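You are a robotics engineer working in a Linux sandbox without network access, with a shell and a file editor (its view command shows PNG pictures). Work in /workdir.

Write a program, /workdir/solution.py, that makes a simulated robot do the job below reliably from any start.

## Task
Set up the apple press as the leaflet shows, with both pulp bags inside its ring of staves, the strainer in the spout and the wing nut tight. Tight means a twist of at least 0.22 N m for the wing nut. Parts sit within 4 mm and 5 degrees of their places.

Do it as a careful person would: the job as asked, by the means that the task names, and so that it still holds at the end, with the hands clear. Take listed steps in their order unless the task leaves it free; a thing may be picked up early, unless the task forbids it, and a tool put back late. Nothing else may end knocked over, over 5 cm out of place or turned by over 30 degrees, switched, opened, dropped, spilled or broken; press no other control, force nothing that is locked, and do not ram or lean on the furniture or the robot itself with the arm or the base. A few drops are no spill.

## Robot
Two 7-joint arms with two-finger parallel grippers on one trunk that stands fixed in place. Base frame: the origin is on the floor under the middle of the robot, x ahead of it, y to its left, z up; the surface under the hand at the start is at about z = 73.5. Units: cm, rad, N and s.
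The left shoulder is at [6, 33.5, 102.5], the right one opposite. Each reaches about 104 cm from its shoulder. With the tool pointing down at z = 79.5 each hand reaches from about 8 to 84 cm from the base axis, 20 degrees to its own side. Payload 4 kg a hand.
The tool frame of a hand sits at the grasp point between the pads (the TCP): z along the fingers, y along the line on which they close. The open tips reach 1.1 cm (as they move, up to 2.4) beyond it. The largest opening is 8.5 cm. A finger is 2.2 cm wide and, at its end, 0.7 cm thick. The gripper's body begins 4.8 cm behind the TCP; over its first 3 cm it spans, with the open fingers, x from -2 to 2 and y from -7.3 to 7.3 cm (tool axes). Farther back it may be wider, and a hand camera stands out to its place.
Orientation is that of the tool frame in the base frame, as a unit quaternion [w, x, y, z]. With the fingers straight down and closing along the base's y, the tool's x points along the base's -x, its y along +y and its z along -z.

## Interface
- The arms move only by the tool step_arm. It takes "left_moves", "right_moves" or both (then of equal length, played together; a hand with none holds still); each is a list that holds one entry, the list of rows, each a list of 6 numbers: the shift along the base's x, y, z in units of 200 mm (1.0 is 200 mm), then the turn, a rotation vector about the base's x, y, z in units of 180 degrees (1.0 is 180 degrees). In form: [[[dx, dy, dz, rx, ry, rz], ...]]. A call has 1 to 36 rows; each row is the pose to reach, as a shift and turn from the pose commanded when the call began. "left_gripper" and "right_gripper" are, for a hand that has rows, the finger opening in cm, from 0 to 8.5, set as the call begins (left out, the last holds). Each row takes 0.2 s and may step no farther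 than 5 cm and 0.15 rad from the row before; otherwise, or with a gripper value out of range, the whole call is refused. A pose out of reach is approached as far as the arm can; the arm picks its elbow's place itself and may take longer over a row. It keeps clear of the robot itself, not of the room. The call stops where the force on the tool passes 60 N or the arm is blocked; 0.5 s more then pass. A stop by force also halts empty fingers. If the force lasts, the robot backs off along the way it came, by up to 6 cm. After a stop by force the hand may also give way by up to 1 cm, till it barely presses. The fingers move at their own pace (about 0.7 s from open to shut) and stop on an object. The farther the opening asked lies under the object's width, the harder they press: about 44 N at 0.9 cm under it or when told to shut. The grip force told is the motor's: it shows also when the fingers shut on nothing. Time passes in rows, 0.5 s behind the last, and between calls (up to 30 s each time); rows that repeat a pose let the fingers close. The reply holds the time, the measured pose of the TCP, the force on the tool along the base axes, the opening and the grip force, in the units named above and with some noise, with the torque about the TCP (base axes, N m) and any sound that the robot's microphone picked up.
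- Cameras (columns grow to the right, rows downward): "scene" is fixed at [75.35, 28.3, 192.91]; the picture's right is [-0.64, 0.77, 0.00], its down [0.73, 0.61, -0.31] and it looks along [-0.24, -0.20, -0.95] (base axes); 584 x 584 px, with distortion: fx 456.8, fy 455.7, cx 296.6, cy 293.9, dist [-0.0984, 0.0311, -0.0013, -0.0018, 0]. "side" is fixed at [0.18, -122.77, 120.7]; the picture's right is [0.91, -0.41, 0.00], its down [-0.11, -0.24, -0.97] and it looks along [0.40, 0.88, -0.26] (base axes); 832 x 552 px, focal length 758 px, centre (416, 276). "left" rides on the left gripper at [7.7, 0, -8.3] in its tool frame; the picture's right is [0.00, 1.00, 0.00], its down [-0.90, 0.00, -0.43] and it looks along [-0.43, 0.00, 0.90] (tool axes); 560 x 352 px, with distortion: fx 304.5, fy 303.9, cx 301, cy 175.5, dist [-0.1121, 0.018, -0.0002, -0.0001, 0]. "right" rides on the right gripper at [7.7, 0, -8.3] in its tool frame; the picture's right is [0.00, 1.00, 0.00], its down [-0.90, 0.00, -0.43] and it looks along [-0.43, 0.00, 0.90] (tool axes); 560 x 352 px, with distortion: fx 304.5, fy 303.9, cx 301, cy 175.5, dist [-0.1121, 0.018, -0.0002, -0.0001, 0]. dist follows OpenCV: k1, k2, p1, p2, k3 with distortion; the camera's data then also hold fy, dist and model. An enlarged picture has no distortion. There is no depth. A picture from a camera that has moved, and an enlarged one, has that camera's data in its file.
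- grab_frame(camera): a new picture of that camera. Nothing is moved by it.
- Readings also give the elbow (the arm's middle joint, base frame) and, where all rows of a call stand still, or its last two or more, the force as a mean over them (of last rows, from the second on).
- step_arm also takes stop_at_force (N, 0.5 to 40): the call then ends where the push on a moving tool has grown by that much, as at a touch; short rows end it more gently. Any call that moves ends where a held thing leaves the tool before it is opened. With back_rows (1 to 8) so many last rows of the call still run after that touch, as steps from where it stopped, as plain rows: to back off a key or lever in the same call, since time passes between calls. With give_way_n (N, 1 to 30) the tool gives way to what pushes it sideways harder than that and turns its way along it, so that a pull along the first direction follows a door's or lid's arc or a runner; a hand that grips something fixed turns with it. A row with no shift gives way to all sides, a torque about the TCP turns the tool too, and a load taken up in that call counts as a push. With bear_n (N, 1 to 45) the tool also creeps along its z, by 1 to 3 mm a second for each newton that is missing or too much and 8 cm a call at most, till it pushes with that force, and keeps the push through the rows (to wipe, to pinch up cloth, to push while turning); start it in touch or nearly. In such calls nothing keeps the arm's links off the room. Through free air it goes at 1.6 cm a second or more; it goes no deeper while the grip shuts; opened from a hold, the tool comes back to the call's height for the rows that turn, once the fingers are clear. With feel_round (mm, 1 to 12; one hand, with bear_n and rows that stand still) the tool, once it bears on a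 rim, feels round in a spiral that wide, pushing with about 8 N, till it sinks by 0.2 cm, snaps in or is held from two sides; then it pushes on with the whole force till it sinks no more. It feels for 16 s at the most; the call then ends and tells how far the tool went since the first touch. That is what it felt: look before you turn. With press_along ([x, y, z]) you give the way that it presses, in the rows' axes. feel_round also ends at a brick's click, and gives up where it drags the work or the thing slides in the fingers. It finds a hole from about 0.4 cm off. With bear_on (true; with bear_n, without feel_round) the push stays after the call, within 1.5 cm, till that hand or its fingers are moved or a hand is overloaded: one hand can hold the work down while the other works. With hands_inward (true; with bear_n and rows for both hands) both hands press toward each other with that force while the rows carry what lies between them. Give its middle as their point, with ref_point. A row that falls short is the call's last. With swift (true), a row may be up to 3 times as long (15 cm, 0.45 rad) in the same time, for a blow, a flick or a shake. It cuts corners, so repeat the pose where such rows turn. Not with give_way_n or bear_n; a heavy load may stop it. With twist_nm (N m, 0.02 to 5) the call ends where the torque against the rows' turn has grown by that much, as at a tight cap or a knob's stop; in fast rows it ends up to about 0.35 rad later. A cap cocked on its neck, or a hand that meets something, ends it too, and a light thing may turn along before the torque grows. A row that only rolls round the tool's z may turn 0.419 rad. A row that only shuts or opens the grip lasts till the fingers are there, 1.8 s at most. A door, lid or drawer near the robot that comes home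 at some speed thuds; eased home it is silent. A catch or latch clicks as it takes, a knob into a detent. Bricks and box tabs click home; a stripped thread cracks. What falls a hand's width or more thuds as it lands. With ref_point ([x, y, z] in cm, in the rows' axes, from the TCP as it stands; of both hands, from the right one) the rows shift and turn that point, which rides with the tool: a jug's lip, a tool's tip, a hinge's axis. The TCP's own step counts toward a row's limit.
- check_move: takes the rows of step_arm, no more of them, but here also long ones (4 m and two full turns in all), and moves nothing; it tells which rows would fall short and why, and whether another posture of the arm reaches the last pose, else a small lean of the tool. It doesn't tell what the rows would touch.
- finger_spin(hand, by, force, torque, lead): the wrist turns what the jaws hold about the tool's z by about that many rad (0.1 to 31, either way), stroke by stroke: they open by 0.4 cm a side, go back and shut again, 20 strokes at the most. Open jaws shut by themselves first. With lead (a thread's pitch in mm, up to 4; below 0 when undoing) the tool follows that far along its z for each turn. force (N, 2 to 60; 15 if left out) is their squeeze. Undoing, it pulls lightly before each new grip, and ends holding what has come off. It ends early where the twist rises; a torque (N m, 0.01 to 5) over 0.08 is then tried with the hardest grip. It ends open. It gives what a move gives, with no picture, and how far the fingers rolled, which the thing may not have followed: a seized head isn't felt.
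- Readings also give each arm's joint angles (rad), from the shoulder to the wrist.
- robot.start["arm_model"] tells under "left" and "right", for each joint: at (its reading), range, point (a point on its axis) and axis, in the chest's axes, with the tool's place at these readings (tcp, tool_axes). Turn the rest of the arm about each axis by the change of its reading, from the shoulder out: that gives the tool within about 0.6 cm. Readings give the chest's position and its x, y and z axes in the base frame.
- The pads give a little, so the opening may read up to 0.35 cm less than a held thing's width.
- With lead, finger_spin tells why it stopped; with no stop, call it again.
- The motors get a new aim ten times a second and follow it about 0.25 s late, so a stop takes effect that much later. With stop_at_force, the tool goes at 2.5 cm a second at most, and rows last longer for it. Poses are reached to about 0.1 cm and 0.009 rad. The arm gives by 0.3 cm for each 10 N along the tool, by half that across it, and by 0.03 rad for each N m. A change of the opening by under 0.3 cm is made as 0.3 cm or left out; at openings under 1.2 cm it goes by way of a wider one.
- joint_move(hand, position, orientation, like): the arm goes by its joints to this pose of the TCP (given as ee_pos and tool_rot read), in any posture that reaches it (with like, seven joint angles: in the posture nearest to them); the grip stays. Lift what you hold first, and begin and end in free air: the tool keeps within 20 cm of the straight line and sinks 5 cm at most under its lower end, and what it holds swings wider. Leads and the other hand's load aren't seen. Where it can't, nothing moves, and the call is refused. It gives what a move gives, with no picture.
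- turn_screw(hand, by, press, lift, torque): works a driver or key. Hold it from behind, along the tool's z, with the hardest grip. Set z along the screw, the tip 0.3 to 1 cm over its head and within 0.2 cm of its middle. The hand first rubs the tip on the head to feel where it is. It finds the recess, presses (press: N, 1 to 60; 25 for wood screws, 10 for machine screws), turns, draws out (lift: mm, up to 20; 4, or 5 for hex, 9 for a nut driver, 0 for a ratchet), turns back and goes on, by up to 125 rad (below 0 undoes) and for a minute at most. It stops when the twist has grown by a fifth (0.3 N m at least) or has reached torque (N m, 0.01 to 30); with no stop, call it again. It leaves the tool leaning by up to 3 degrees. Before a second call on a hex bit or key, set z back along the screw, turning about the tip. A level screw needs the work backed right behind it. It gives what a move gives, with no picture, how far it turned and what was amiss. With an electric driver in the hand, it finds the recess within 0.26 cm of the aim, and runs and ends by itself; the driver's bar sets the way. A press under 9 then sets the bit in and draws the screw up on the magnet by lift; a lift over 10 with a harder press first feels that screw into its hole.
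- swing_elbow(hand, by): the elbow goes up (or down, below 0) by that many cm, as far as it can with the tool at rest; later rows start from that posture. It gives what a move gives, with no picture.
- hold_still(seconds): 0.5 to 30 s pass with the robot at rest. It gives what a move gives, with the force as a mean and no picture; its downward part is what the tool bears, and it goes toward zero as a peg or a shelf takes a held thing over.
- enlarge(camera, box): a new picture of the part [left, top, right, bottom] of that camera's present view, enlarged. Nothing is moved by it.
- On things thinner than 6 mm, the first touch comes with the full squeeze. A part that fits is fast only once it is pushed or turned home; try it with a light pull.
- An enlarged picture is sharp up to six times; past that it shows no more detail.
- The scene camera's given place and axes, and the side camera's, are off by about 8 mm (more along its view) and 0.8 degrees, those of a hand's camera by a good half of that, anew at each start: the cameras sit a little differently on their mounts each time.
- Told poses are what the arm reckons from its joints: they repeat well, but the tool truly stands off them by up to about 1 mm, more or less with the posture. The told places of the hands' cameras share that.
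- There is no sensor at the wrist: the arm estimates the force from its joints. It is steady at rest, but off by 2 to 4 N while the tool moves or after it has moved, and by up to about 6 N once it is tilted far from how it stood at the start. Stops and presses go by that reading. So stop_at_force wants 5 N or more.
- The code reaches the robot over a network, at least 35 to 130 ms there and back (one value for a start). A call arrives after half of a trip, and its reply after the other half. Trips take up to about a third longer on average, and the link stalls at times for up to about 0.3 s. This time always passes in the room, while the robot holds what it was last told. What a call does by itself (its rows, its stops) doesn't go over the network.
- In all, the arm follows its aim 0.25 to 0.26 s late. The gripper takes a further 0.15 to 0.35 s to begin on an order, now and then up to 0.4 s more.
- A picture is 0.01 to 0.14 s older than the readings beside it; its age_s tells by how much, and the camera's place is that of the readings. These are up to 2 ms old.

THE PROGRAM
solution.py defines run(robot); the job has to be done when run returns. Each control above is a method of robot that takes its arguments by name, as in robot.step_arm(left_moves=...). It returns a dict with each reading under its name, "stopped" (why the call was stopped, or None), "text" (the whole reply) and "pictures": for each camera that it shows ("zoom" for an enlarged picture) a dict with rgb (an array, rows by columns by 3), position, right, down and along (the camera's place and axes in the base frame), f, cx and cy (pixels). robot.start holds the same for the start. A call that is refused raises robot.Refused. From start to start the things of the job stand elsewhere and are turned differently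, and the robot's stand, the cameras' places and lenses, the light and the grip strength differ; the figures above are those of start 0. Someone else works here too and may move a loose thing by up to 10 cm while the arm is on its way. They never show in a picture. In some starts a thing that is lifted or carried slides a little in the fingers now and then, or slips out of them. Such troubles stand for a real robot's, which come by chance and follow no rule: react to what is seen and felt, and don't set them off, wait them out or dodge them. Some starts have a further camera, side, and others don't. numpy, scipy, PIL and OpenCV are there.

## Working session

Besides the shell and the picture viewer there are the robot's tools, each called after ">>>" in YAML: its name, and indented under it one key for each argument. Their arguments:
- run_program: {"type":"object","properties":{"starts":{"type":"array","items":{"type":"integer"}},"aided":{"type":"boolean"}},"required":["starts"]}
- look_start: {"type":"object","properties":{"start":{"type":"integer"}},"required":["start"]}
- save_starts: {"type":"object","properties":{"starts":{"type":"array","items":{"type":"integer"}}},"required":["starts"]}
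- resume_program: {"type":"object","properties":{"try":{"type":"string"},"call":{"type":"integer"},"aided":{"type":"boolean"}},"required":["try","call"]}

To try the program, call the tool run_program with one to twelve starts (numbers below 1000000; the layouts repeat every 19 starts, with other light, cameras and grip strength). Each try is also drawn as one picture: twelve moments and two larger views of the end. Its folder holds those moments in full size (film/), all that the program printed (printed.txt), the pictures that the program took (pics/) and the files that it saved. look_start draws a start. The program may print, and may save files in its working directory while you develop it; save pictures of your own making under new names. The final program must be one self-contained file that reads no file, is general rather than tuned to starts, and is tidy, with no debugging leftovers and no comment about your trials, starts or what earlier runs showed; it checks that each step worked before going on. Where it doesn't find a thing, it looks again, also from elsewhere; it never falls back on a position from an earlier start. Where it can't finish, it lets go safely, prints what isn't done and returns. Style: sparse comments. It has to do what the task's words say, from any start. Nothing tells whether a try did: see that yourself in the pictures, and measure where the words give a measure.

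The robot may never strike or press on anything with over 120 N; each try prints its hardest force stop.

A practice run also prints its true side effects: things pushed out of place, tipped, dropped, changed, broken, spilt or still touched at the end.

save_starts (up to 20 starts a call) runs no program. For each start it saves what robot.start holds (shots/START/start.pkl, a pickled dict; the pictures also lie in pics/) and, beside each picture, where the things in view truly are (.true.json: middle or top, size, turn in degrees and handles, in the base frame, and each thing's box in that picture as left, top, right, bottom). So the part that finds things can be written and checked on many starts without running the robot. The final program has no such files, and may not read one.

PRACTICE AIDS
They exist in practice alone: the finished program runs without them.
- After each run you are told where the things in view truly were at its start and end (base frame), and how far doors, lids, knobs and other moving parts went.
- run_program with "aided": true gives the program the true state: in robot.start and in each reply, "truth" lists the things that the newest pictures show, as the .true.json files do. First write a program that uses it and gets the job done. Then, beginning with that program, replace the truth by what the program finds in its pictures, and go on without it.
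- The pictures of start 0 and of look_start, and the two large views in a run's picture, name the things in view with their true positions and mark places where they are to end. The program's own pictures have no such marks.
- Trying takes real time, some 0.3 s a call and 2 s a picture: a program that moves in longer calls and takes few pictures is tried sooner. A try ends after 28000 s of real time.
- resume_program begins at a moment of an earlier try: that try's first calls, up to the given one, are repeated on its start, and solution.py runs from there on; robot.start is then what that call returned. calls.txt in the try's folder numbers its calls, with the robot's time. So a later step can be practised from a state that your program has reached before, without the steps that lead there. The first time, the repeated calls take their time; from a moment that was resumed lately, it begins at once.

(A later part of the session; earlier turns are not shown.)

>>> run_program:
  starts: [80,81,82,83,84,85,86,87,88,89]

```text
start 80: the program ran to its end; ended at 287 s after 104 calls; force stops 0; side effects: none; picture: runs/033_start80/film.png
truly, at the start (base frame, cm): apple press pan middle [50.0, 12.5, 83.4], turned -91.0 degrees; beech stave middle [52.6, 37.2, 79.6], turned 21.0 degrees; beech stave middle [57.7, 39.1, 79.6], turned 21.0 degrees; beech stave middle [62.7, 41.0, 79.6], turned 21.0 degrees; beech stave middle [54.5, 32.3, 79.6], turned 21.0 degrees; beech stave middle [59.5, 34.2, 79.6], turned 21.0 degrees; beech stave middle [64.6, 36.1, 79.6], turned 21.0 degrees; beech stave middle [51.1, -2.8, 79.6], turned -1.0 degrees; beech stave middle [56.5, -2.8, 79.6], turned -1.0 degrees; beech stave middle [61.9, -2.9, 79.6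], turned -1.0 degrees; beech stave middle [51.0, -8.0, 79.6], turned -1.0 degrees; beech stave middle [56.4, -8.0, 79.6], turned -1.0 degrees; beech stave middle [61.8, -8.1, 79.6], turned -1.0 degrees; apple pulp bag middle [35.8, 51.4, 76.5], turned 0.0 degrees; apple pulp bag middle [41.0, 63.9, 76.5], turned 38.0 degrees; spout strainer middle [42.7, 34.4, 75.8], turned -100.0 degrees
truly, at the end (base frame, cm): apple press pan middle [50.0, 12.5, 83.4], turned -91.0 degrees; beech stave middle [52.6, 37.2, 79.6], turned 21.0 degrees; beech stave middle [57.7, 39.1, 79.6], turned 21.0 degrees; beech stave middle [62.7, 41.0, 79.6], turned 21.0 degrees; beech stave middle [54.5, 32.3, 79.6], turned 21.0 degrees; beech stave middle [59.5, 34.2, 79.6], turned 21.0 degrees; beech stave middle [64.6, 36.1, 79.6], turned 21.0 degrees; beech stave middle [51.1, -2.8, 79.6], turned -1.0 degrees; beech stave middle [56.5, -2.8, 79.6], turned -1.0 degrees; beech stave middle [61.9, -2.9, 79.6], turned -1.0 degrees; beech stave middle [51.0, -8.0, 79.6], turned -1.0 degrees; beech stave middle [56.4, -8.0, 79.6], turned -1.0 degrees; beech stave middle [61.8, -8.1, 79.6], turned -1.0 degrees; apple pulp bag middle [35.8, 51.4, 76.5], turned 0.0 degrees; apple pulp bag middle [41.0, 63.9, 76.5], turned 38.0 degrees; spout strainer middle [63.6, 12.0, 73.9], turned -91.0 degrees
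[83] Trouble: the strainer did not stay in its place
[101] Stopped: there is no way to bring the strainer to its place
[103] ['1 x strainer not in place', '2 x pulp bag not in place', '12 x stave not in place', '1 x hoop not in place',

start 81: the program ran to its end; ended at 3886 s after 1627 calls; force stops 0; side effects: none; picture: runs/033_start81/film.png
truly, at the start (base frame, cm): apple press pan middle [45.6, 14.6, 83.4], turned -176.0 degrees; beech stave middle [38.3, 38.7, 79.6], turned 4.0 degrees; beech stave middle [43.7, 39.1, 79.6], turned 4.0 degrees; beech stave middle [49.1, 39.5, 79.6], turned 4.0 degrees; beech stave middle [38.7, 33.5, 79.6], turned 4.0 degrees; beech stave middle [44.1, 33.9, 79.6], turned 4.0 degrees; beech stave middle [49.4, 34.3, 79.6], turned 4.0 degrees; beech stave middle [46.3, -3.0, 79.6], turned -5.0 degrees; beech stave middle [51.7, -3.5, 79.6], turned -5.0 degrees; beech stave middle [57.1, -4.0, 79.6], turned -5.0 degrees; beech stave middle [45.9, -8.2, 79.6], turned -5.0 degrees; beech stave middle [51.2, -8.7, 79.6], turned -5.0 degrees; beech stave middle [56.6, -9.2, 79.6], turned -5.0 degrees; apple pulp bag middle [27.4, 46.0, 76.5], turned -92.0 degrees; apple pulp bag middle [35.6, 67.0, 76.5], turned 75.0 degrees; spout strainer middle [29.1, 30.9, 75.8], turned -99.0 degrees
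truly, at the end (base frame, cm): apple press pan middle [45.6, 14.6, 83.4], turned -176.0 degrees; beech stave middle [39.8, 14.5, 84.0], turned 79.0 degrees; beech stave middle [40.1, 11.4, 84.0], turned -70.0 degrees; beech stave middle [51.6, 12.3, 84.0], turned 80.0 degrees; beech stave middle [41.2, 17.3, 84.0], turned 49.0 degrees; beech stave middle [43.7, 19.0, 84.0], turned -161.0 degrees; beech stave middle [47.7, 7.8, 84.0], turned 19.0 degrees; beech stave middle [41.8, 8.9, 84.0], turned -41.0 degrees; beech stave middle [44.7, 7.5, 84.0], turned -11.0 degrees; beech stave middle [50.3, 9.5, 84.0], turned -130.0 degrees; beech stave middle [46.8, 19.2, 84.0], turned -11.0 degrees; beech stave middle [49.6, 17.9, 84.0], turned -41.0 degrees; beech stave middle [51.4, 15.4, 84.0], turned -70.0 degrees; apple pulp bag middle [45.7, 16.2, 82.7], turned 91.0 degrees; apple pulp bag middle [46.1, 10.4, 82.7], turned -84.0 degrees; spout strainer middle [55.8, 14.2, 73.6], turned -85.0 degrees
[89] Trouble: the strainer did not stay in its place
[127] Trouble: the strainer had to be pushed free
[152] Trouble: the strainer had to be pushed free
[174] Trouble: the strainer had to be pushed free
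[618] Trouble: the pan does not take the washer
[674] Trouble: the pan does not take the washer
[735] Trouble: the pan does not take the washer
[797] Trouble: the pan does not take the washer
[867] Trouble: the pan does not take the washer
[928] Trouble: the pan does not take the washer
[941] Trouble: the washer does not sit right
[1617] Stopped: too much has gone wrong
[1618] ['1 x washer not in place', '1 x wing nut not in place', 'wing nut not tight']

start 82: the program ran to its end; ended at 1400 s after 572 calls; force stops 0; side effects: none; picture: runs/033_start82/film.png
truly, at the start (base frame, cm): apple press pan middle [52.3, 3.2, 83.4], turned -83.0 degrees; beech stave middle [55.6, 26.5, 79.6], turned -11.0 degrees; beech stave middle [60.9, 25.5, 79.6], turned -11.0 degrees; beech stave middle [66.2, 24.5, 79.6], turned -11.0 degrees; beech stave middle [54.7, 21.4, 79.6], turned -11.0 degrees; beech stave middle [60.0, 20.4, 79.6], turned -11.0 degrees; beech stave middle [65.3, 19.4, 79.6], turned -11.0 degrees; beech stave middle [50.0, -16.8, 79.6], turned 7.0 degrees; beech stave middle [55.3, -16.1, 79.6], turned 7.0 degrees; beech stave middle [60.7, -15.4, 79.6], turned 7.0 degrees; beech stave middle [50.7, -22.0, 79.6], turned 7.0 degrees; beech stave middle [56.0, -21.3, 79.6], turned 7.0 degrees; beech stave middle [61.4, -20.6, 79.6], turned 7.0 degrees; apple pulp bag middle [28.4, 5.1, 76.5], turned 126.0 degrees; apple pulp bag middle [34.7, 40.2, 76.5], turned 25.0 degrees; spout strainer middle [36.5, 29.6, 75.8], turned -97.0 degrees
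truly, at the end (base frame, cm): apple press pan middle [52.3, 3.2, 83.4], turned -83.0 degrees; beech stave middle [57.2, 8.0, 84.0], turned -38.0 degrees; beech stave middle [59.1, 5.5, 84.0], turned -68.0 degrees; beech stave middle [58.2, -0.4, 84.0], turned -128.0 degrees; beech stave middle [52.7, -2.6, 84.0], turned 172.0 degrees; beech stave middle [55.8, -2.3, 84.0], turned -158.0 degrees; beech stave middle [59.5, 2.5, 84.0], turned -98.0 degrees; beech stave middle [47.6, 4.1, 84.0], turned 82.0 degrees; beech stave middle [48.0, 1.0, 84.0], turned 112.0 degrees; beech stave middle [49.8, -1.4, 84.0], turned 141.0 degrees; beech stave middle [48.8, 7.0, 84.0], turned 52.0 degrees; beech stave middle [51.3, 8.8, 84.0], turned 22.0 degrees; beech stave middle [54.4, 9.2, 84.0], turned -8.0 degrees; apple pulp bag middle [54.0, 0.3, 81.5], turned -81.0 degrees; apple pulp bag middle [53.3, 6.3, 81.5], turned 94.0 degrees; spout strainer middle [65.2, 5.0, 75.4], turned 95.0 degrees
[569] ['1 x strainer not in place']

start 83: the program ran to its end; ended at 319 s after 117 calls; force stops 0; side effects: none; picture: runs/033_start83/film.png
truly, at the start (base frame, cm): apple press pan middle [67.5, 2.8, 83.4], turned -95.0 degrees; beech stave middle [67.7, 33.7, 79.6], turned -21.0 degrees; beech stave middle [72.7, 31.8, 79.6], turned -21.0 degrees; beech stave middle [77.7, 29.8, 79.6], turned -21.0 degrees; beech stave middle [65.8, 28.9, 79.6], turned -21.0 degrees; beech stave middle [70.8, 26.9, 79.6], turned -21.0 degrees; beech stave middle [75.8, 24.9, 79.6], turned -21.0 degrees; beech stave middle [64.2, -15.3, 79.6], turned -2.0 degrees; beech stave middle [69.6, -15.5, 79.6], turned -2.0 degrees; beech stave middle [75.0,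 -15.7, 79.6], turned -2.0 degrees; beech stave middle [64.0, -20.5, 79.6], turned -2.0 degrees; beech stave middle [69.4, -20.7, 79.6], turned -2.0 degrees; beech stave middle [74.8, -20.9, 79.6], turned -2.0 degrees; apple pulp bag middle [51.0, 37.1, 76.5], turned 95.0 degrees; apple pulp bag middle [56.8, 50.6, 76.5], turned -44.0 degrees; spout strainer middle [49.9, 21.2, 75.8], turned -96.0 degrees
truly, at the end (base frame, cm): apple press pan middle [67.5, 2.8, 83.4], turned -95.0 degrees; beech stave middle [67.7, 33.7, 79.6], turned -21.0 degrees; beech stave middle [72.7, 31.8, 79.6], turned -21.0 degrees; beech stave middle [77.7, 29.8, 79.6], turned -21.0 degrees; beech stave middle [65.8, 28.9, 79.6], turned -21.0 degrees; beech stave middle [70.8, 26.9, 79.6], turned -21.0 degrees; beech stave middle [75.8, 24.9, 79.6], turned -21.0 degrees; beech stave middle [64.2, -15.3, 79.6], turned -2.0 degrees; beech stave middle [69.6, -15.5, 79.6], turned -2.0 degrees; beech stave middle [75.0, -15.7, 79.6], turned -2.0 degrees; beech stave middle [64.0, -20.5, 79.6], turned -2.0 degrees; beech stave middle [69.4, -20.7, 79.6], turned -2.0 degrees; beech stave middle [74.8, -20.9, 79.6], turned -2.0 degrees; apple pulp bag middle [51.0, 37.1, 76.5], turned 95.0 degrees; apple pulp bag middle [56.8, 50.6, 76.5], turned -44.0 degrees; spout strainer middle [81.2, 1.2, 73.9], turned 85.0 degrees
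[93] Trouble: the strainer did not stay in its place
[114] Stopped: there is no way to bring the strainer to its place
[116] ['1 x strainer not in place', '2 x pulp bag not in place', '12 x stave not in place', '1 x hoop not in place',

start 84: the program ran to its end; ended at 1473 s after 605 calls; force stops 0; side effects: none; picture: runs/033_start84/film.png
truly, at the start (base frame, cm): apple press pan middle [54.7, 4.0, 83.4], turned -94.0 degrees; beech stave middle [44.0, 25.5, 79.6], turned -5.0 degrees; beech stave middle [49.4, 25.1, 79.6], turned -5.0 degrees; beech stave middle [54.8, 24.7, 79.6], turned -5.0 degrees; beech stave middle [43.6, 20.4, 79.6], turned -5.0 degrees; beech stave middle [49.0, 19.9, 79.6], turned -5.0 degrees; beech stave middle [54.4, 19.5, 79.6], turned -5.0 degrees; beech stave middle [41.2, -18.3, 79.6], turned 8.0 degrees; beech stave middle [46.5, -17.6, 79.6], turned 8.0 degrees; beech stave middle [51.9, -16.8, 79.6], turned 8.0 degrees; beech stave middle [41.9, -23.5, 79.6], turned 8.0 degrees; beech stave middle [47.3, -22.7, 79.6], turned 8.0 degrees; beech stave middle [52.6, -21.9, 79.6], turned 8.0 degrees; apple pulp bag middle [75.5, 32.0, 76.5], turned 71.0 degrees; apple pulp bag middle [40.1, 45.5, 76.5], turned -20.0 degrees; spout strainer middle [33.3, 21.7, 75.8], turned -96.0 degrees
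truly, at the end (base frame, cm): apple press pan middle [54.7, 4.0, 83.4], turned -94.0 degrees; beech stave middle [57.9, 9.5, 84.0], turned -19.0 degrees; beech stave middle [60.4, 7.8, 84.0], turned -49.0 degrees; beech stave middle [59.9, -0.6, 84.0], turned 41.0 degrees; beech stave middle [54.0, -1.8, 84.0], turned -19.0 degrees; beech stave middle [57.1, -2.0, 84.0], turned -169.0 degrees; beech stave middle [61.6, 1.9, 84.0], turned -109.0 degrees; beech stave middle [52.0, 8.4, 84.0], turned -139.0 degrees; beech stave middle [54.8, 9.7, 84.0], turned -169.0 degrees; beech stave middle [61.8, 5.0, 84.0], turned -78.0 degrees; beech stave middle [50.3, 5.8, 84.0], turned -109.0 degrees; beech stave middle [50.1, 2.7, 84.0], turned -78.0 degrees; beech stave middle [51.5, -0.1, 84.0], turned 131.0 degrees; apple pulp bag middle [56.2, 6.7, 81.5], turned 83.0 degrees; apple pulp bag middle [55.8, 1.1, 81.5], turned -93.0 degrees; spout strainer middle [70.6, 6.3, 73.6], turned 163.0 degrees
[371] Trouble: the plate was missed
[602] ['1 x strainer not in place']

start 85: the program ran to its end; ended at 370 s after 144 calls; force stops 0; side effects: none; picture: runs/033_start85/film.png
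truly, at the start (base frame, cm): apple press pan middle [60.9, -0.4, 83.4], turned -82.0 degrees; beech stave middle [61.8, 26.8, 79.6], turned -30.0 degrees; beech stave middle [66.5, 24.1, 79.6], turned -30.0 degrees; beech stave middle [71.2, 21.5, 79.6], turned -30.0 degrees; beech stave middle [59.2, 22.3, 79.6], turned -30.0 degrees; beech stave middle [63.9, 19.6, 79.6], turned -30.0 degrees; beech stave middle [68.6, 16.9, 79.6], turned -30.0 degrees; beech stave middle [50.6, -19.0, 79.6], turned -31.0 degrees; beech stave middle [55.2, -21.8, 79.6], turned -31.0 degrees; beech stave middle [59.8, -24.6, 79.6], turned -31.0 degrees; beech stave middle [47.9, -23.5, 79.6], turned -31.0 degrees; beech stave middle [52.5, -26.3, 79.6], turned -31.0 degrees; beech stave middle [57.1, -29.1, 79.6], turned -31.0 degrees; apple pulp bag middle [44.7, 31.5, 76.5], turned 57.0 degrees; apple pulp bag middle [52.9, 42.9, 76.5], turned -174.0 degrees; spout strainer middle [41.9, 16.4, 75.8], turned -98.0 degrees
truly, at the end (base frame, cm): apple press pan middle [60.9, -0.4, 83.4], turned -82.0 degrees; beech stave middle [61.8, 26.8, 79.6], turned -30.0 degrees; beech stave middle [66.5, 24.1, 79.6], turned -30.0 degrees; beech stave middle [71.2, 21.5, 79.6], turned -30.0 degrees; beech stave middle [59.2, 22.3, 79.6], turned -30.0 degrees; beech stave middle [63.9, 19.6, 79.6], turned -30.0 degrees; beech stave middle [68.6, 16.9, 79.6], turned -30.0 degrees; beech stave middle [50.6, -19.0, 79.6], turned -31.0 degrees; beech stave middle [55.2, -21.8, 79.6], turned -31.0 degrees; beech stave middle [59.8, -24.6, 79.6], turned -31.0 degrees; beech stave middle [47.9, -23.5, 79.6], turned -31.0 degrees; beech stave middle [52.5, -26.3, 79.6], turned -31.0 degrees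; beech stave middle [57.1, -29.1, 79.6], turned -31.0 degrees; apple pulp bag middle [44.7, 31.5, 76.5], turned 57.0 degrees; apple pulp bag middle [52.9, 42.9, 76.5], turned -174.0 degrees; spout strainer middle [76.0, 1.6, 73.6], turned 98.0 degrees
[120] Trouble: the strainer did not stay in its place
[141] Stopped: there is no way to bring the strainer to its place
[143] ['1 x strainer not in place', '2 x pulp bag not in place', '12 x stave not in place', '1 x hoop not in place',

start 86: the program ran to its end; ended at 3788 s after 986 calls; force stops 0; side effects: none; picture: runs/033_start86/film.png
truly, at the start (base frame, cm): apple press pan middle [51.0, 9.9, 83.4], turned -96.0 degrees; beech stave middle [44.8, 36.7, 79.6], turned 2.0 degrees; beech stave middle [50.2, 36.9, 79.6], turned 2.0 degrees; beech stave middle [55.6, 37.0, 79.6], turned 2.0 degrees; beech stave middle [44.9, 31.5, 79.6], turned 2.0 degrees; beech stave middle [50.3, 31.7, 79.6], turned 2.0 degrees; beech stave middle [55.7, 31.8, 79.6], turned 2.0 degrees; beech stave middle [48.6, -9.4, 79.6], turned -1.0 degrees; beech stave middle [54.0, -9.5, 79.6], turned -1.0 degrees; beech stave middle [59.4, -9.5, 79.6], turned -1.0 degrees; beech stave middle [48.5, -14.6, 79.6], turned -1.0 degrees; beech stave middle [53.9, -14.7, 79.6], turned -1.0 degrees; beech stave middle [59.3, -14.7, 79.6], turned -1.0 degrees; apple pulp bag middle [34.4, 46.6, 76.5], turned -125.0 degrees; apple pulp bag middle [40.0, 58.5, 76.5], turned -162.0 degrees; spout strainer middle [35.7, 35.5, 75.8], turned -85.0 degrees
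truly, at the end (base frame, cm): apple press pan middle [51.0, 9.9, 83.4], turned -96.0 degrees; beech stave middle [44.8, 36.7, 79.6], turned 2.0 degrees; beech stave middle [50.2, 36.9, 79.6], turned 2.0 degrees; beech stave middle [55.6, 37.0, 79.6], turned 2.0 degrees; beech stave middle [44.9, 31.5, 79.6], turned 2.0 degrees; beech stave middle [50.3, 31.7, 79.6], turned 2.0 degrees; beech stave middle [55.7, 31.8, 79.6], turned 2.0 degrees; beech stave middle [48.6, -9.4, 79.6], turned -1.0 degrees; beech stave middle [54.0, -9.5, 79.6], turned -1.0 degrees; beech stave middle [59.4, -9.5, 79.6], turned -1.0 degrees; beech stave middle [48.5, -14.6, 79.6], turned -1.0 degrees; beech stave middle [53.9, -14.7, 79.6], turned -1.0 degrees; beech stave middle [59.3, -14.7, 79.6], turned -1.0 degrees; apple pulp bag middle [34.4, 46.6, 76.5], turned -125.0 degrees; apple pulp bag middle [40.0, 58.5, 76.5], turned -162.0 degrees; spout strainer middle [66.8, 11.1, 73.6], turned 176.0 degrees
[85] Trouble: the strainer did not stay in its place
[108] Trouble: the strainer had to be pushed free
[131] Trouble: the strainer had to be pushed free
[154] Trouble: the strainer had to be pushed free
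[177] Trouble: the strainer had to be pushed free
[200] Trouble: the strainer had to be pushed free
[223] Trouble: the strainer had to be pushed free
[246] Trouble: the strainer had to be pushed free
[269] Trouble: the strainer had to be pushed free
[292] Trouble: the strainer had to be pushed free
[315] Trouble: the strainer had to be pushed free
[982] Stopped: too much has gone wrong
[985] ['1 x strainer not in place', '2 x pulp bag not in place', '12 x stave not in place', '1 x hoop not in place',

start 87: the program ran to its end; ended at 1322 s after 552 calls; force stops 0; side effects: none; picture: runs/033_start87/film.png
truly, at the start (base frame, cm): apple press pan middle [63.1, 8.7, 83.4], turned 92.0 degrees; beech stave middle [70.6, 33.1, 79.6], turned -19.0 degrees; beech stave middle [75.7, 31.3, 79.6], turned -19.0 degrees; beech stave middle [80.8, 29.6, 79.6], turned -19.0 degrees; beech stave middle [68.9, 28.2, 79.6], turned -19.0 degrees; beech stave middle [74.0, 26.4, 79.6], turned -19.0 degrees; beech stave middle [79.1, 24.7, 79.6], turned -19.0 degrees; beech stave middle [62.1, -8.6, 79.6], turned -10.0 degrees; beech stave middle [67.4, -9.5, 79.6], turned -10.0 degrees; beech stave middle [72.7, -10.5, 79.6], turned -10.0 degrees; beech stave middle [61.2, -13.7, 79.6], turned -10.0 degrees; beech stave middle [66.5, -14.7, 79.6], turned -10.0 degrees; beech stave middle [71.8, -15.6, 79.6], turned -10.0 degrees; apple pulp bag middle [76.2, 49.9, 76.5], turned 163.0 degrees; apple pulp bag middle [55.1, 44.7, 76.5], turned -8.0 degrees; spout strainer middle [46.2, 28.6, 75.8], turned -93.0 degrees
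truly, at the end (base frame, cm): apple press pan middle [63.1, 8.7, 83.4], turned 92.0 degrees; beech stave middle [66.0, 13.0, 84.0], turned -43.0 degrees; beech stave middle [67.6, 10.4, 84.0], turned -73.0 degrees; beech stave middle [67.8, 7.3, 84.0], turned -103.0 degrees; beech stave middle [60.6, 2.8, 84.0], turned -13.0 degrees; beech stave middle [63.7, 2.9, 84.0], turned 17.0 degrees; beech stave middle [66.3, 4.6, 84.0], turned 47.0 degrees; beech stave middle [57.5, 12.7, 84.0], turned 47.0 degrees; beech stave middle [60.2, 14.4, 84.0], turned 17.0 degrees; beech stave middle [63.3, 14.5, 84.0], turned -13.0 degrees; beech stave middle [56.1, 10.0, 84.0], turned -103.0 degrees; beech stave middle [56.2, 6.9, 84.0], turned 107.0 degrees; beech stave middle [57.8, 4.3, 84.0], turned -43.0 degrees; apple pulp bag middle [61.9, 11.5, 81.5], turned 90.0 degrees; apple pulp bag middle [62.1, 5.7, 81.5], turned -85.0 degrees; spout strainer middle [73.9, 9.1, 80.4], turned 92.0 degrees
[550] done

start 88: the program ran to its end; ended at 1266 s after 543 calls; force stops 0; side effects: none; picture: runs/033_start88/film.png
truly, at the start (base frame, cm): apple press pan middle [55.9, -0.7, 83.4], turned -82.0 degrees; beech stave middle [53.1, 24.0, 79.6], turned -11.0 degrees; beech stave middle [58.4, 22.9, 79.6], turned -11.0 degrees; beech stave middle [63.7, 21.8, 79.6], turned -11.0 degrees; beech stave middle [52.1, 18.9, 79.6], turned -11.0 degrees; beech stave middle [57.4, 17.8, 79.6], turned -11.0 degrees; beech stave middle [62.7, 16.7, 79.6], turned -11.0 degrees; beech stave middle [49.5, -18.2, 79.6], turned 3.0 degrees; beech stave middle [54.9, -17.9, 79.6], turned 3.0 degrees; beech stave middle [60.3, -17.6, 79.6], turned 3.0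 degrees; beech stave middle [49.7, -23.4, 79.6], turned 3.0 degrees; beech stave middle [55.1, -23.1, 79.6], turned 3.0 degrees; beech stave middle [60.5, -22.8, 79.6], turned 3.0 degrees; apple pulp bag middle [42.0, 32.4, 76.5], turned -152.0 degrees; apple pulp bag middle [39.9, 51.1, 76.5], turned 66.0 degrees; spout strainer middle [39.2, 22.3, 75.8], turned -92.0 degrees
truly, at the end (base frame, cm): apple press pan middle [55.9, -0.7, 83.4], turned -82.0 degrees; beech stave middle [56.4, -6.4, 84.0], turned 173.0 degrees; beech stave middle [59.4, -6.0, 84.0], turned 23.0 degrees; beech stave middle [62.6, 1.9, 84.0], turned -67.0 degrees; beech stave middle [57.8, 5.5, 84.0], turned -7.0 degrees; beech stave middle [60.7, 4.3, 84.0], turned -37.0 degrees; beech stave middle [63.0, -1.2, 84.0], turned -97.0 degrees; beech stave middle [52.3, 3.1, 84.0], turned -127.0 degrees; beech stave middle [51.1, 0.2, 84.0], turned 83.0 degrees; beech stave middle [61.9, -4.1, 84.0], turned 53.0 degrees; beech stave middle [51.6, -2.8, 84.0], turned 113.0 degrees; beech stave middle [53.5, -5.3, 84.0], turned -37.0 degrees; beech stave middle [54.7, 5.1, 84.0], turned 23.0 degrees; apple pulp bag middle [56.8, 2.3, 81.5], turned 96.0 degrees; apple pulp bag middle [57.4, -3.3, 81.5], turned -80.0 degrees; spout strainer middle [69.5, 1.3, 73.9], turned -82.0 degrees
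[542] ['1 x strainer not in place']

start 89: the program ran to its end; ended at 1603 s after 720 calls; force stops 0; side effects: none; picture: runs/033_start89/film.png
truly, at the start (base frame, cm): apple press pan middle [64.4, 13.7, 83.4], turned -92.0 degrees; beech stave middle [59.3, 34.9, 79.6], turned 11.0 degrees; beech stave middle [64.6, 35.9, 79.6], turned 11.0 degrees; beech stave middle [69.9, 37.0, 79.6], turned 11.0 degrees; beech stave middle [60.3, 29.8, 79.6], turned 11.0 degrees; beech stave middle [65.6, 30.8, 79.6], turned 11.0 degrees; beech stave middle [70.9, 31.9, 79.6], turned 11.0 degrees; beech stave middle [60.7, -3.1, 79.6], turned -18.0 degrees; beech stave middle [65.8, -4.8, 79.6], turned -18.0 degrees; beech stave middle [71.0, -6.4, 79.6], turned -18.0 degrees; beech stave middle [59.1, -8.1, 79.6], turned -18.0 degrees; beech stave middle [64.2, -9.7, 79.6], turned -18.0 degrees; beech stave middle [69.4, -11.4, 79.6], turned -18.0 degrees; apple pulp bag middle [44.5, 45.7, 76.5], turned -31.0 degrees; apple pulp bag middle [45.7, 58.8, 76.5], turned -105.0 degrees; spout strainer middle [43.2, 30.6, 75.8], turned -116.0 degrees
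truly, at the end (base frame, cm): apple press pan middle [64.4, 13.7, 83.4], turned -92.0 degrees; beech stave middle [67.4, 19.4, 84.0], turned -17.0 degrees; beech stave middle [70.0, 17.8, 84.0], turned -48.0 degrees; beech stave middle [71.5, 15.0, 84.0], turned -77.0 degrees; beech stave middle [63.8, 8.0, 84.0], turned -17.0 degrees; beech stave middle [66.9, 7.8, 84.0], turned -167.0 degrees; beech stave middle [69.6, 9.3, 84.0], turned 43.0 degrees; beech stave middle [61.5, 18.1, 84.0], turned -137.0 degrees; beech stave middle [64.3, 19.5, 84.0], turned 12.0 degrees; beech stave middle [71.3, 11.9, 84.0], turned 73.0 degrees; beech stave middle [59.9, 15.5, 84.0], turned 73.0 degrees; beech stave middle [59.7, 12.4, 84.0], turned -77.0 degrees; beech stave middle [61.2, 9.6, 84.0], turned -47.0 degrees; apple pulp bag middle [65.9, 16.6, 81.5], turned 86.0 degrees; apple pulp bag middle [65.8, 10.8, 81.5], turned -90.0 degrees; spout strainer middle [78.0, 12.9, 73.9], turned 88.0 degrees
[414] Trouble: the wing nut slipped out of the fingers
[710] ['1 x strainer not in place']
```

```bash
cd /workdir; grep -n -A32 "PLAN strainer" runs/033_start80/log.txt | cut -c1-230 | head -50
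```

```text
90:[65] PLAN strainer left cost 0.0 w 2.6 g 0 tray (42.68 34.32 78.88 y-9.8 t0.0) pull [0. 0.] -> pan (63.13 12.25 83.48 y-0.6 t0.0) slack 0
91-[66]   step l 2 {'left_gripper': 3.8} t162 [ 55.12 -23.36  97.72] g 3.81 F [-2.2 -1.8 -0.5] M [ 0.08 -0.33  0.14] q [ 0.6  0.9 -0.3  0.8  0.   1.1  0.6]  
92-[67]   join l   t167 [42.72 34.36 98.91] g 3.81 F [-0.4 -3.  -0.2] M [ 0.15 -0.19  0.1 ] q [-0.9  0.5 -1.3  1.8  0.5  1.2 -0.3]  
93-[68]   step l 13  t170 [42.66 34.25 83.89] g 3.81 F [ 0.2 -0.2  1.7] M [-0.05 -0.03  0.03] q [-0.7  0.7 -1.   2.   0.8  0.8 -0.6]  
94-[69] fit strainer pics [28] (42.78 34.34 73.90 y80.0 t0.0) moved [0.1  0.02 0.  ] [ 0.    0.   -0.19] sup 0.97
95-[70]   step l 4 {'stop_at_force': 9} t173 [42.8  34.33 78.86] g 3.81 F [-0.4 -0.1 -0.3] M [ 0.03 -0.1   0.21] q [-0.6  0.8 -0.9  2.1  0.9  0.7 -0.7]  
96-[71]   step l 2 {'left_gripper': 1.1} t174 [42.81 34.34 78.88] g 2.59 F [ 0.1 -0.2 -0.1] M [0.04 0.01 0.23] q [-0.6  0.8 -0.9  2.1  0.9  0.7 -0.7]  
97-[72]   step l 6  t176 [42.75 34.36 83.93] g 2.59 F [-2.  -2.5 -0.8] M [ 0.3  -0.42  0.03] q [-0.7  0.7 -1.   2.   0.8  0.8 -0.6]  
98-[73]   step l 9  t178 [42.78 34.29 93.88] g 2.59 F [-1.  -1.5  0.9] M [ 0.27 -0.04 -0.01] q [-0.9  0.5 -1.2  1.9  0.6  1.1 -0.4]  
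99-[74]   join l   t182 [63.16 12.27 89.46] g 2.59 F [-1.8 -0.7 -0.9] M [-0.01 -0.25  0.18] q [ 0.2  0.9 -0.4  1.1  0.3  1.3 -0.5]  
100-[75] fit strainer pics [29] (63.13 12.27 84.42 y89.3 t0.1) moved [-0.01  0.   -0.06] [0.   0.07 0.  ] sup 0.84
101-[75] fit strainer pics [29] (63.07 12.27 84.43 y89.3 t1.0) moved [-0.06  0.   -0.05] [0.01 0.99 0.  ] sup 0.94
102-[75] HOLD strainer pic 29 [0.94 0.94] (dz-0.06 x0.00 p-0.1 y0.0) SLID(dz-0.06 x0.00 p-1.0 y0.0)
103-[75] fit pan pics [29] (51.24 12.42 73.50 y-0.6 t0.0) moved [0.11 0.04 0.  ] [ 0.    0.   -0.01] sup 0.49
104-[76]   step l 5 {'stop_at_force': 9} t185 [63.23 12.27 86.01] g 2.59 F [-1.6 -1.6 -0.1] M [ 0.12 -0.12  0.28] q [ 0.2  0.9 -0.4  1.1  0.3  1.2 -0.5]  
105-[77]   step l 30 {'stop_at_force': 10} t191 [63.24 12.28 82.79] g 2.59 F [-0.5 -1.9  1.4] M [ 0.24 -0.01  0.11] q [ 0.2  0.9 -0.3  1.2  0.3  1.1 -0.5]  
106-[77] LOWERED strainer short -0.75 offset [0.11 0.03 0.  ]
107-[78]   step l 2 {'left_gripper': 3.3} t192 [63.25 12.28 82.8 ] g 3.27 F [-0.2 -1.7  1.4] M [0.23 0.03 0.11] q [ 0.2  0.9 -0.3  1.2  0.3  1.1 -0.5]  
108-[79]   step l 6  t194 [63.24 12.25 87.83] g 3.27 F [-2.  -0.2 -1.2] M [ 0.07 -0.29  0.04] q [ 0.2  0.9 -0.4  1.1  0.3  1.2 -0.5]  
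109-[80] fit strainer pics [30] (62.99 12.18 78.50 y88.9 t0.0) moved [-0.14 -0.07  0.  ] [ 0.    0.   -0.44] sup 0.00
110-[80] fit strainer pics [30] (63.16 11.98 78.50 y87.8 t2.8) moved [ 0.17 -0.2   0.  ] [-0.15  2.75 -1.12] sup 0.27
111-[81]   step l 2 {'left_gripper': 8.5} t196 [63.19 12.25 87.81] g 8.53 F [-2.   0.5  0.3] M [-0.03 -0.37  0.03] q [ 0.2  0.9 -0.4  1.1  0.3  1.2 -0.5]  
112-[82]   join l   t198 [ 59.94  13.46 103.52] g 8.53 F [-1.3 -3.9  0.8] M [ 0.49 -0.15  0.19] q [-0.1  0.4 -0.6  1.5  0.4  0.8 -0.3]  
113-[83] fit strainer pics [31] (63.83 12.35 78.50 y88.6 t0.0) moved [0.7 0.1 0. ] [ 0.    0.   -0.81] sup 0.25
114-[83] fit strainer pics [31] (64.00 12.39 78.49 y89.7 t7.5) moved [ 0.17  0.04 -0.01] [-0.62  2.51  1.1 ] sup 0.24
115-[83] PRINT Trouble: the strainer did not stay in its place
116-[83] MARK l83
117-[83] LOCATE strainer (63.13 12.25 78.50 y89.4 t0.0)
118-[84]   join l   t201 [ 49.72  14.61 106.56] g 8.53 F [-2.8 -0.9 -0.3] M [ 0.1  -0.52  0.03] q [-0.7  0.4 -1.4  1.7  0.5  0.9 -0.1]  
119-[85] fit pan pics [32] (51.13 12.34 73.50 y-0.7 t0.0) moved [-0.   -0.04  0.  ] [ 0.    0.   -0.04] sup 0.87
120-[86]   join l   t204 [ 59.95  13.34 103.65] g 8.53 F [-2.3 -0.9  0.9] M [-0.08 -0.18  0.06] q [-0.1  0.4 -0.6  1.5  0.4  0.8 -0.3]  
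121-[88]   join l   t207 [ 60.41   1.79 101.74] g 8.53 F [-1.8 -1.7 -0.3] M [ 0.08 -0.08  0.01] q [ 0.5  0.7 -0.4  1.1  0.6  1.3 -0.1]  
122-[90]   join l   t215 [ 54.63  16.66 102.17] g 8.53 F [-2.  -2.  -0.6] M [ 0.33 -0.51  0.09] q [-0.3  0.7 -1.   1.3  0.4  1.4  2.6]  
```

```bash
cd /workdir; for d in runs/033_start8* runs/023_start6[0-3] runs/026_start7[0-3]; do echo $d; grep -m1 "PLAN strainer" $d/log.txt | cut -c1-200; grep -m1 "LOWERED strainer" $d/log.txt; done; diff src_v4/45_grasps.py src/45_grasps.py
```

```text
runs/033_start80
[65] PLAN strainer left cost 0.0 w 2.6 g 0 tray (42.68 34.32 78.88 y-9.8 t0.0) pull [0. 0.] -> pan (63.13 12.25 83.48 y-0.6 t0.0) slack 0
[77] LOWERED strainer short -0.75 offset [0.11 0.03 0.  ]
runs/033_start81
[66] PLAN strainer right cost 0.7 w 2.6 g 2 tray (28.74 30.97 78.85 y-9.1 t10.0) pull [0. 0.] -> pan (57.36 14.35 83.45 y4.7 t10.0) slack 0
[83] LOWERED strainer short -0.72 offset [0. 0. 0.]
runs/033_start82
[63] PLAN strainer left cost 0.5 w 2.6 g 2 tray (36.87 29.45 78.85 y171.9 t10.0) pull [0. 0.] -> pan (65.18 4.56 83.45 y6.4 t10.0) slack 0
[79] LOWERED strainer short -0.69 offset [0. 0. 0.]
runs/033_start83
[71] PLAN strainer left cost 2.5 w 2.6 g 4 tray (50.47 21.09 78.77 y174.2 t20.0) pull [0. 0.] -> pan (80.03 1.77 83.37 y-4.8 t20.0) slack 0
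[86] LOWERED strainer short -0.69 offset [0. 0. 0.]
runs/033_start84
[64] PLAN strainer left cost 0.5 w 2.6 g 2 tray (33.54 21.66 78.85 y173.6 t10.0) pull [0. 0.] -> pan (67.64 3.13 83.45 y-3.8 t10.0) slack 0
[79] LOWERED strainer short -0.70 offset [0. 0. 0.]
runs/033_start85
[98] PLAN strainer left cost 1.2 w 2.6 g 4 tray (42.44 16.27 78.77 y171.7 t20.0) pull [0. 0.] -> pan (73.37 1.21 83.37 y7.7 t20.0) slack 0
[113] LOWERED strainer short -0.70 offset [0. 0. 0.]
runs/033_start86
[62] PLAN strainer left cost 0.5 w 2.6 g 2 tray (36.12 35.53 78.85 y-175.4 t10.0) pull [0. 0.] -> pan (63.84 8.49 83.45 y-6.2 t10.0) slack 0
[79] LOWERED strainer short -0.68 offset [0. 0. 0.]
runs/033_start87
[66] PLAN strainer left cost 0.7 w 2.6 g 2 tray (46.47 28.58 78.85 y176.8 t10.0) pull [0. 0.] -> pan (73.59 9.07 83.45 y2.0 t10.0) slack 0
[79] LOWERED strainer short 0.03 offset [0.03 0.09 0.  ]
runs/033_start88
[66] PLAN strainer right cost 0.4 w 2.6 g 2 tray (38.87 22.39 78.85 y-2.0 t10.0) pull [0. 0.] -> pan (68.59 1.23 83.45 y8.2 t10.0) slack 0
[82] LOWERED strainer short -0.72 offset [0. 0. 0.]
runs/033_start89
[63] PLAN strainer left cost 0.9 w 2.6 g 2 tray (43.40 30.60 78.85 y153.5 t10.0) pull [0. 0.] -> pan (77.28 13.29 83.45 y-2.3 t10.0) slack 0
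[78] LOWERED strainer short -0.70 offset [0. 0. 0.]
runs/023_start60
[64] PLAN strainer left cost 0.3 w 2.6 g 0 tray (43.05 35.97 78.88 y-38.3 t0.0) pull [0. 0.] -> pan (44.67 11.31 83.48 y176.1 t0.0) slack 0
[78] LOWERED strainer short -0.01 offset [0.01 0.   0.  ]
runs/023_start61
[65] PLAN strainer left cost 0.0 w 2.6 g 0 tray (42.69 34.43 78.88 y-10.0 t0.0) pull [0. 0.] -> pan (39.21 12.70 83.48 y179.2 t0.0) slack 0
[77] LOWERED strainer short 0.16 offset [ 0.   -0.11  0.  ]
runs/023_start62
[65] PLAN strainer right cost 0.7 w 2.6 g 2 tray (28.71 30.94 78.85 y-9.1 t10.0) pull [0. 0.] -> pan (44.80 25.01 83.45 y94.6 t10.0) slack 0
[81] LOWERED strainer short 0.02 offset [ 0.03 -0.03  0.  ]
runs/023_start63
[66] PLAN strainer right cost 0.4 w 2.6 g 0 tray (36.58 29.50 78.88 y-7.5 t0.0) pull [0. 0.] -> pan (41.51 1.82 83.48 y-173.0 t0.0) slack 0
[79] LOWERED strainer short 0.02 offset [-0.05  0.03  0.  ]
runs/026_start70
[62] PLAN strainer left cost 0.0 w 2.6 g 0 tray (43.17 30.48 78.88 y-26.4 t0.0) pull [0. 0.] -> pan (53.53 14.15 83.48 y177.7 t0.0) slack 0
[75] LOWERED strainer short -0.02 offset [-0.02 -0.03  0.  ]
runs/026_start71
[67] PLAN strainer left cost 0.8 w 2.6 g 2 tray (33.16 34.54 78.85 y177.1 t10.0) pull [0. 0.] -> pan (39.19 14.46 83.45 y172.5 t10.0) slack 0
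[79] LOWERED strainer short 0.04 offset [0.01 0.02 0.  ]
runs/026_start72
[63] PLAN strainer left cost 0.0 w 2.6 g 0 tray (43.38 38.75 78.88 y11.0 t0.0) pull [0. 0.] -> pan (52.40 17.88 83.48 y-6.2 t0.0) slack 0
[77] LOWERED strainer short 0.02 offset [-0.    0.01  0.  ]
runs/026_start73
[65] PLAN strainer left cost 0.3 w 2.6 g 0 tray (51.36 36.63 78.88 y0.5 t0.0) pull [0. 0.] -> pan (54.21 11.94 83.48 y-174.9 t0.0) slack 0
[77] LOWERED strainer short 0.01 offset [ 0.11 -0.07  0.  ]
37c37,38
<     + slanted(2.6, PI / 2, 0.17, (2.6, 4.0, 3.3), SLANTS, 1),
---
>     + [g for height, cost in ((2.6, 1), (1.1, 2)) for yaw, openings in ((PI / 2, (2.6, 4.0, 3.3)), (0, (0.3, 1.8, 1.5)))
>        for g in slanted(height, yaw, 0.17, openings, SLANTS, cost)],
45,46c46,47
<     HOOP: [g for (yaw, cost), x in itertools.product(((PI, 0), (0, 2)), (8.35, 8.6)) for g in
<            grasps((x, 0, 1.0), yaw, 0.6, (1.4, 3.0, 2.4), LEANS, cost + 2 * (x - 8.35))],
---
>     HOOP: [g for (yaw, cost), x, frame in itertools.product(((PI, 0), (0, 2)), (8.35, 8.6), (np.eye(4), HOOP.flip)) for g in
>            grasps((x, 0, 1.0), yaw, 0.6, (1.4, 3.0, 2.4), LEANS, cost + 2 * (x - 8.35), frame)],
51c52,53
<     + grasps((0, 0, 2.1), PI / 2, 0.7, (8.0, WIDE, WIDE), (80, 90, 110, 135, -10, -30, -50, -60, -70, -90, -110, -135), 1.5)
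---
>     + grasps((0, 0, 2.1), PI / 2, 0.7, (8.0, WIDE, WIDE), (80, 90, 110, -10, -30, -50, -60, -70, -90, -110), 1.5)
>     + grasps((0, 0, 1.7), PI / 2, 0.7, (8.0, WIDE, WIDE), (135, 160, 180, -160, -135), 1.5)
52a55
>     + grasps((3.3, 0, 2.6), 0, 0.45, (0.7, 1.6, 1.5), LEANS, 3.5)
```

```bash
cd /workdir; diff src_v4/30_vision.py src/30_vision.py | head -70; grep -h "search pan" runs/033_start8*/log.txt | cut -c1-120
```

```text
55a56,62
>     def without(self, things):
>         """This picture with those things masked."""
>         view, mask = copy.copy(self), self.blocked.copy()
>         self.cover([apply(t.T, skin(block)) for t in things for block in t.shape.bulk], mask)
>         view.blocked = cv2.dilate(mask, np.ones((7, 7), np.uint8))
>         return view
> 
100c107
<         E = shape.creases if (self.C - apply(T, shape.high)) @ T[:3, 2] > 0 else shape.creases[:0]
---
>         E = shape.creases if (self.C - apply(T, shape.high)) @ T[:3, 2] > 0 else shape.under
203a211,216
> def fit_leaning(views, shape, T, things):
>     """The pose near T of a part that may lean on its foot."""
>     poses = [turned(T, (*turn, 0), pos(T)) for turn in grid((0, 0), rad(7.7), rad(0.7))]
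>     return fit(views, shape, poses[best_of(views, shape, T, poses, things, 0.14)], things, freedom=FREE * [1, 1, 0.1, 0.3, 0.3, 1])
> 
> 
205c218,220
<     """The support for a pose, leaving out the worst of several pictures."""
---
>     """The support for a pose, leaving out the worst of several pictures; none where a like part is known to be."""
>     if any(t.shape is shape and shape.distance(apply(inv(t.T) @ T, shape.middle)) < 0 for t in things):
>         return 0.0
[20] search pan [0, 1] [('0.62', '(51.09 12.27 73.50 y0.0 t0.0)')]
[21] search pan [0, 1] [('0.65', '(45.55 13.74 73.50 y0.0 t0.0)')]
[635] search pan [148, 149] [('0.41', '(45.69 13.35 73.50 y0.0 t0.0)')]
[691] search pan [162, 163] [('0.41', '(45.69 13.37 73.50 y0.0 t0.0)')]
[756] search pan [176, 177] [('0.41', '(45.66 13.35 73.50 y0.0 t0.0)')]
[815] search pan [190, 191] []
[823] search pan [194, 195] [('0.39', '(45.88 13.40 73.50 y0.0 t0.0)')]
[885] search pan [208, 209] [('0.41', '(45.68 13.49 73.50 y0.0 t0.0)')]
[951] search pan [223, 224] [('0.41', '(45.63 13.47 73.50 y0.0 t0.0)')]
[1037] search pan [246, 247] []
[1045] search pan [250, 251] [('0.42', '(45.77 13.26 73.50 y0.0 t0.0)')]
[1107] search pan [264, 265] []
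[1115] search pan [268, 269] [('0.42', '(45.77 13.26 73.50 y0.0 t0.0)')]
[1175] search pan [282, 283] []
[1183] search pan [286, 287] [('0.42', '(45.77 13.28 73.50 y0.0 t0.0)')]
[1266] search pan [309, 310] []
[1274] search pan [313, 314] [('0.39', '(45.80 13.41 73.50 y0.0 t0.0)')]
[1335] search pan [328, 329] [('0.41', '(45.68 13.39 73.50 y0.0 t0.0)')]
[1425] search pan [352, 353] [('0.41', '(45.69 13.46 73.50 y0.0 t0.0)')]
[1513] search pan [377, 378] [('0.41', '(45.62 13.45 73.50 y0.0 t0.0)')]
[1599] search pan [401, 402] []
[1607] search pan [405, 406] [('0.43', '(45.77 13.32 73.50 y0.0 t0.0)')]
[20] search pan [0, 1] [('0.65', '(53.49 3.22 73.50 y0.0 t0.0)')]
[21] search pan [0, 1] [('0.57', '(68.93 3.08 73.50 y0.0 t0.0)')]
[21] search pan [0, 1] [('0.58', '(55.56 4.20 73.50 y0.0 t0.0)')]
[21] search pan [0, 1] [('0.54', '(62.65 0.80 73.50 y0.0 t0.0)')]
[53] search pan [14, 15] [('0.50', '(62.59 0.50 73.50 y0.0 t0.0)')]
[20] search pan [0, 1] [('0.38', '(52.13 8.94 73.50 y0.0 t0.0)')]
[20] search pan [0, 1] [('0.82', '(62.44 8.56 73.50 y0.0 t0.0)')]
[20] search pan [0, 1] [('0.43', '(56.84 -1.19 73.50 y0.0 t0.0)')]
[20] search pan [0, 1] [('0.53', '(66.29 13.44 73.50 y0.0 t0.0)')]
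```

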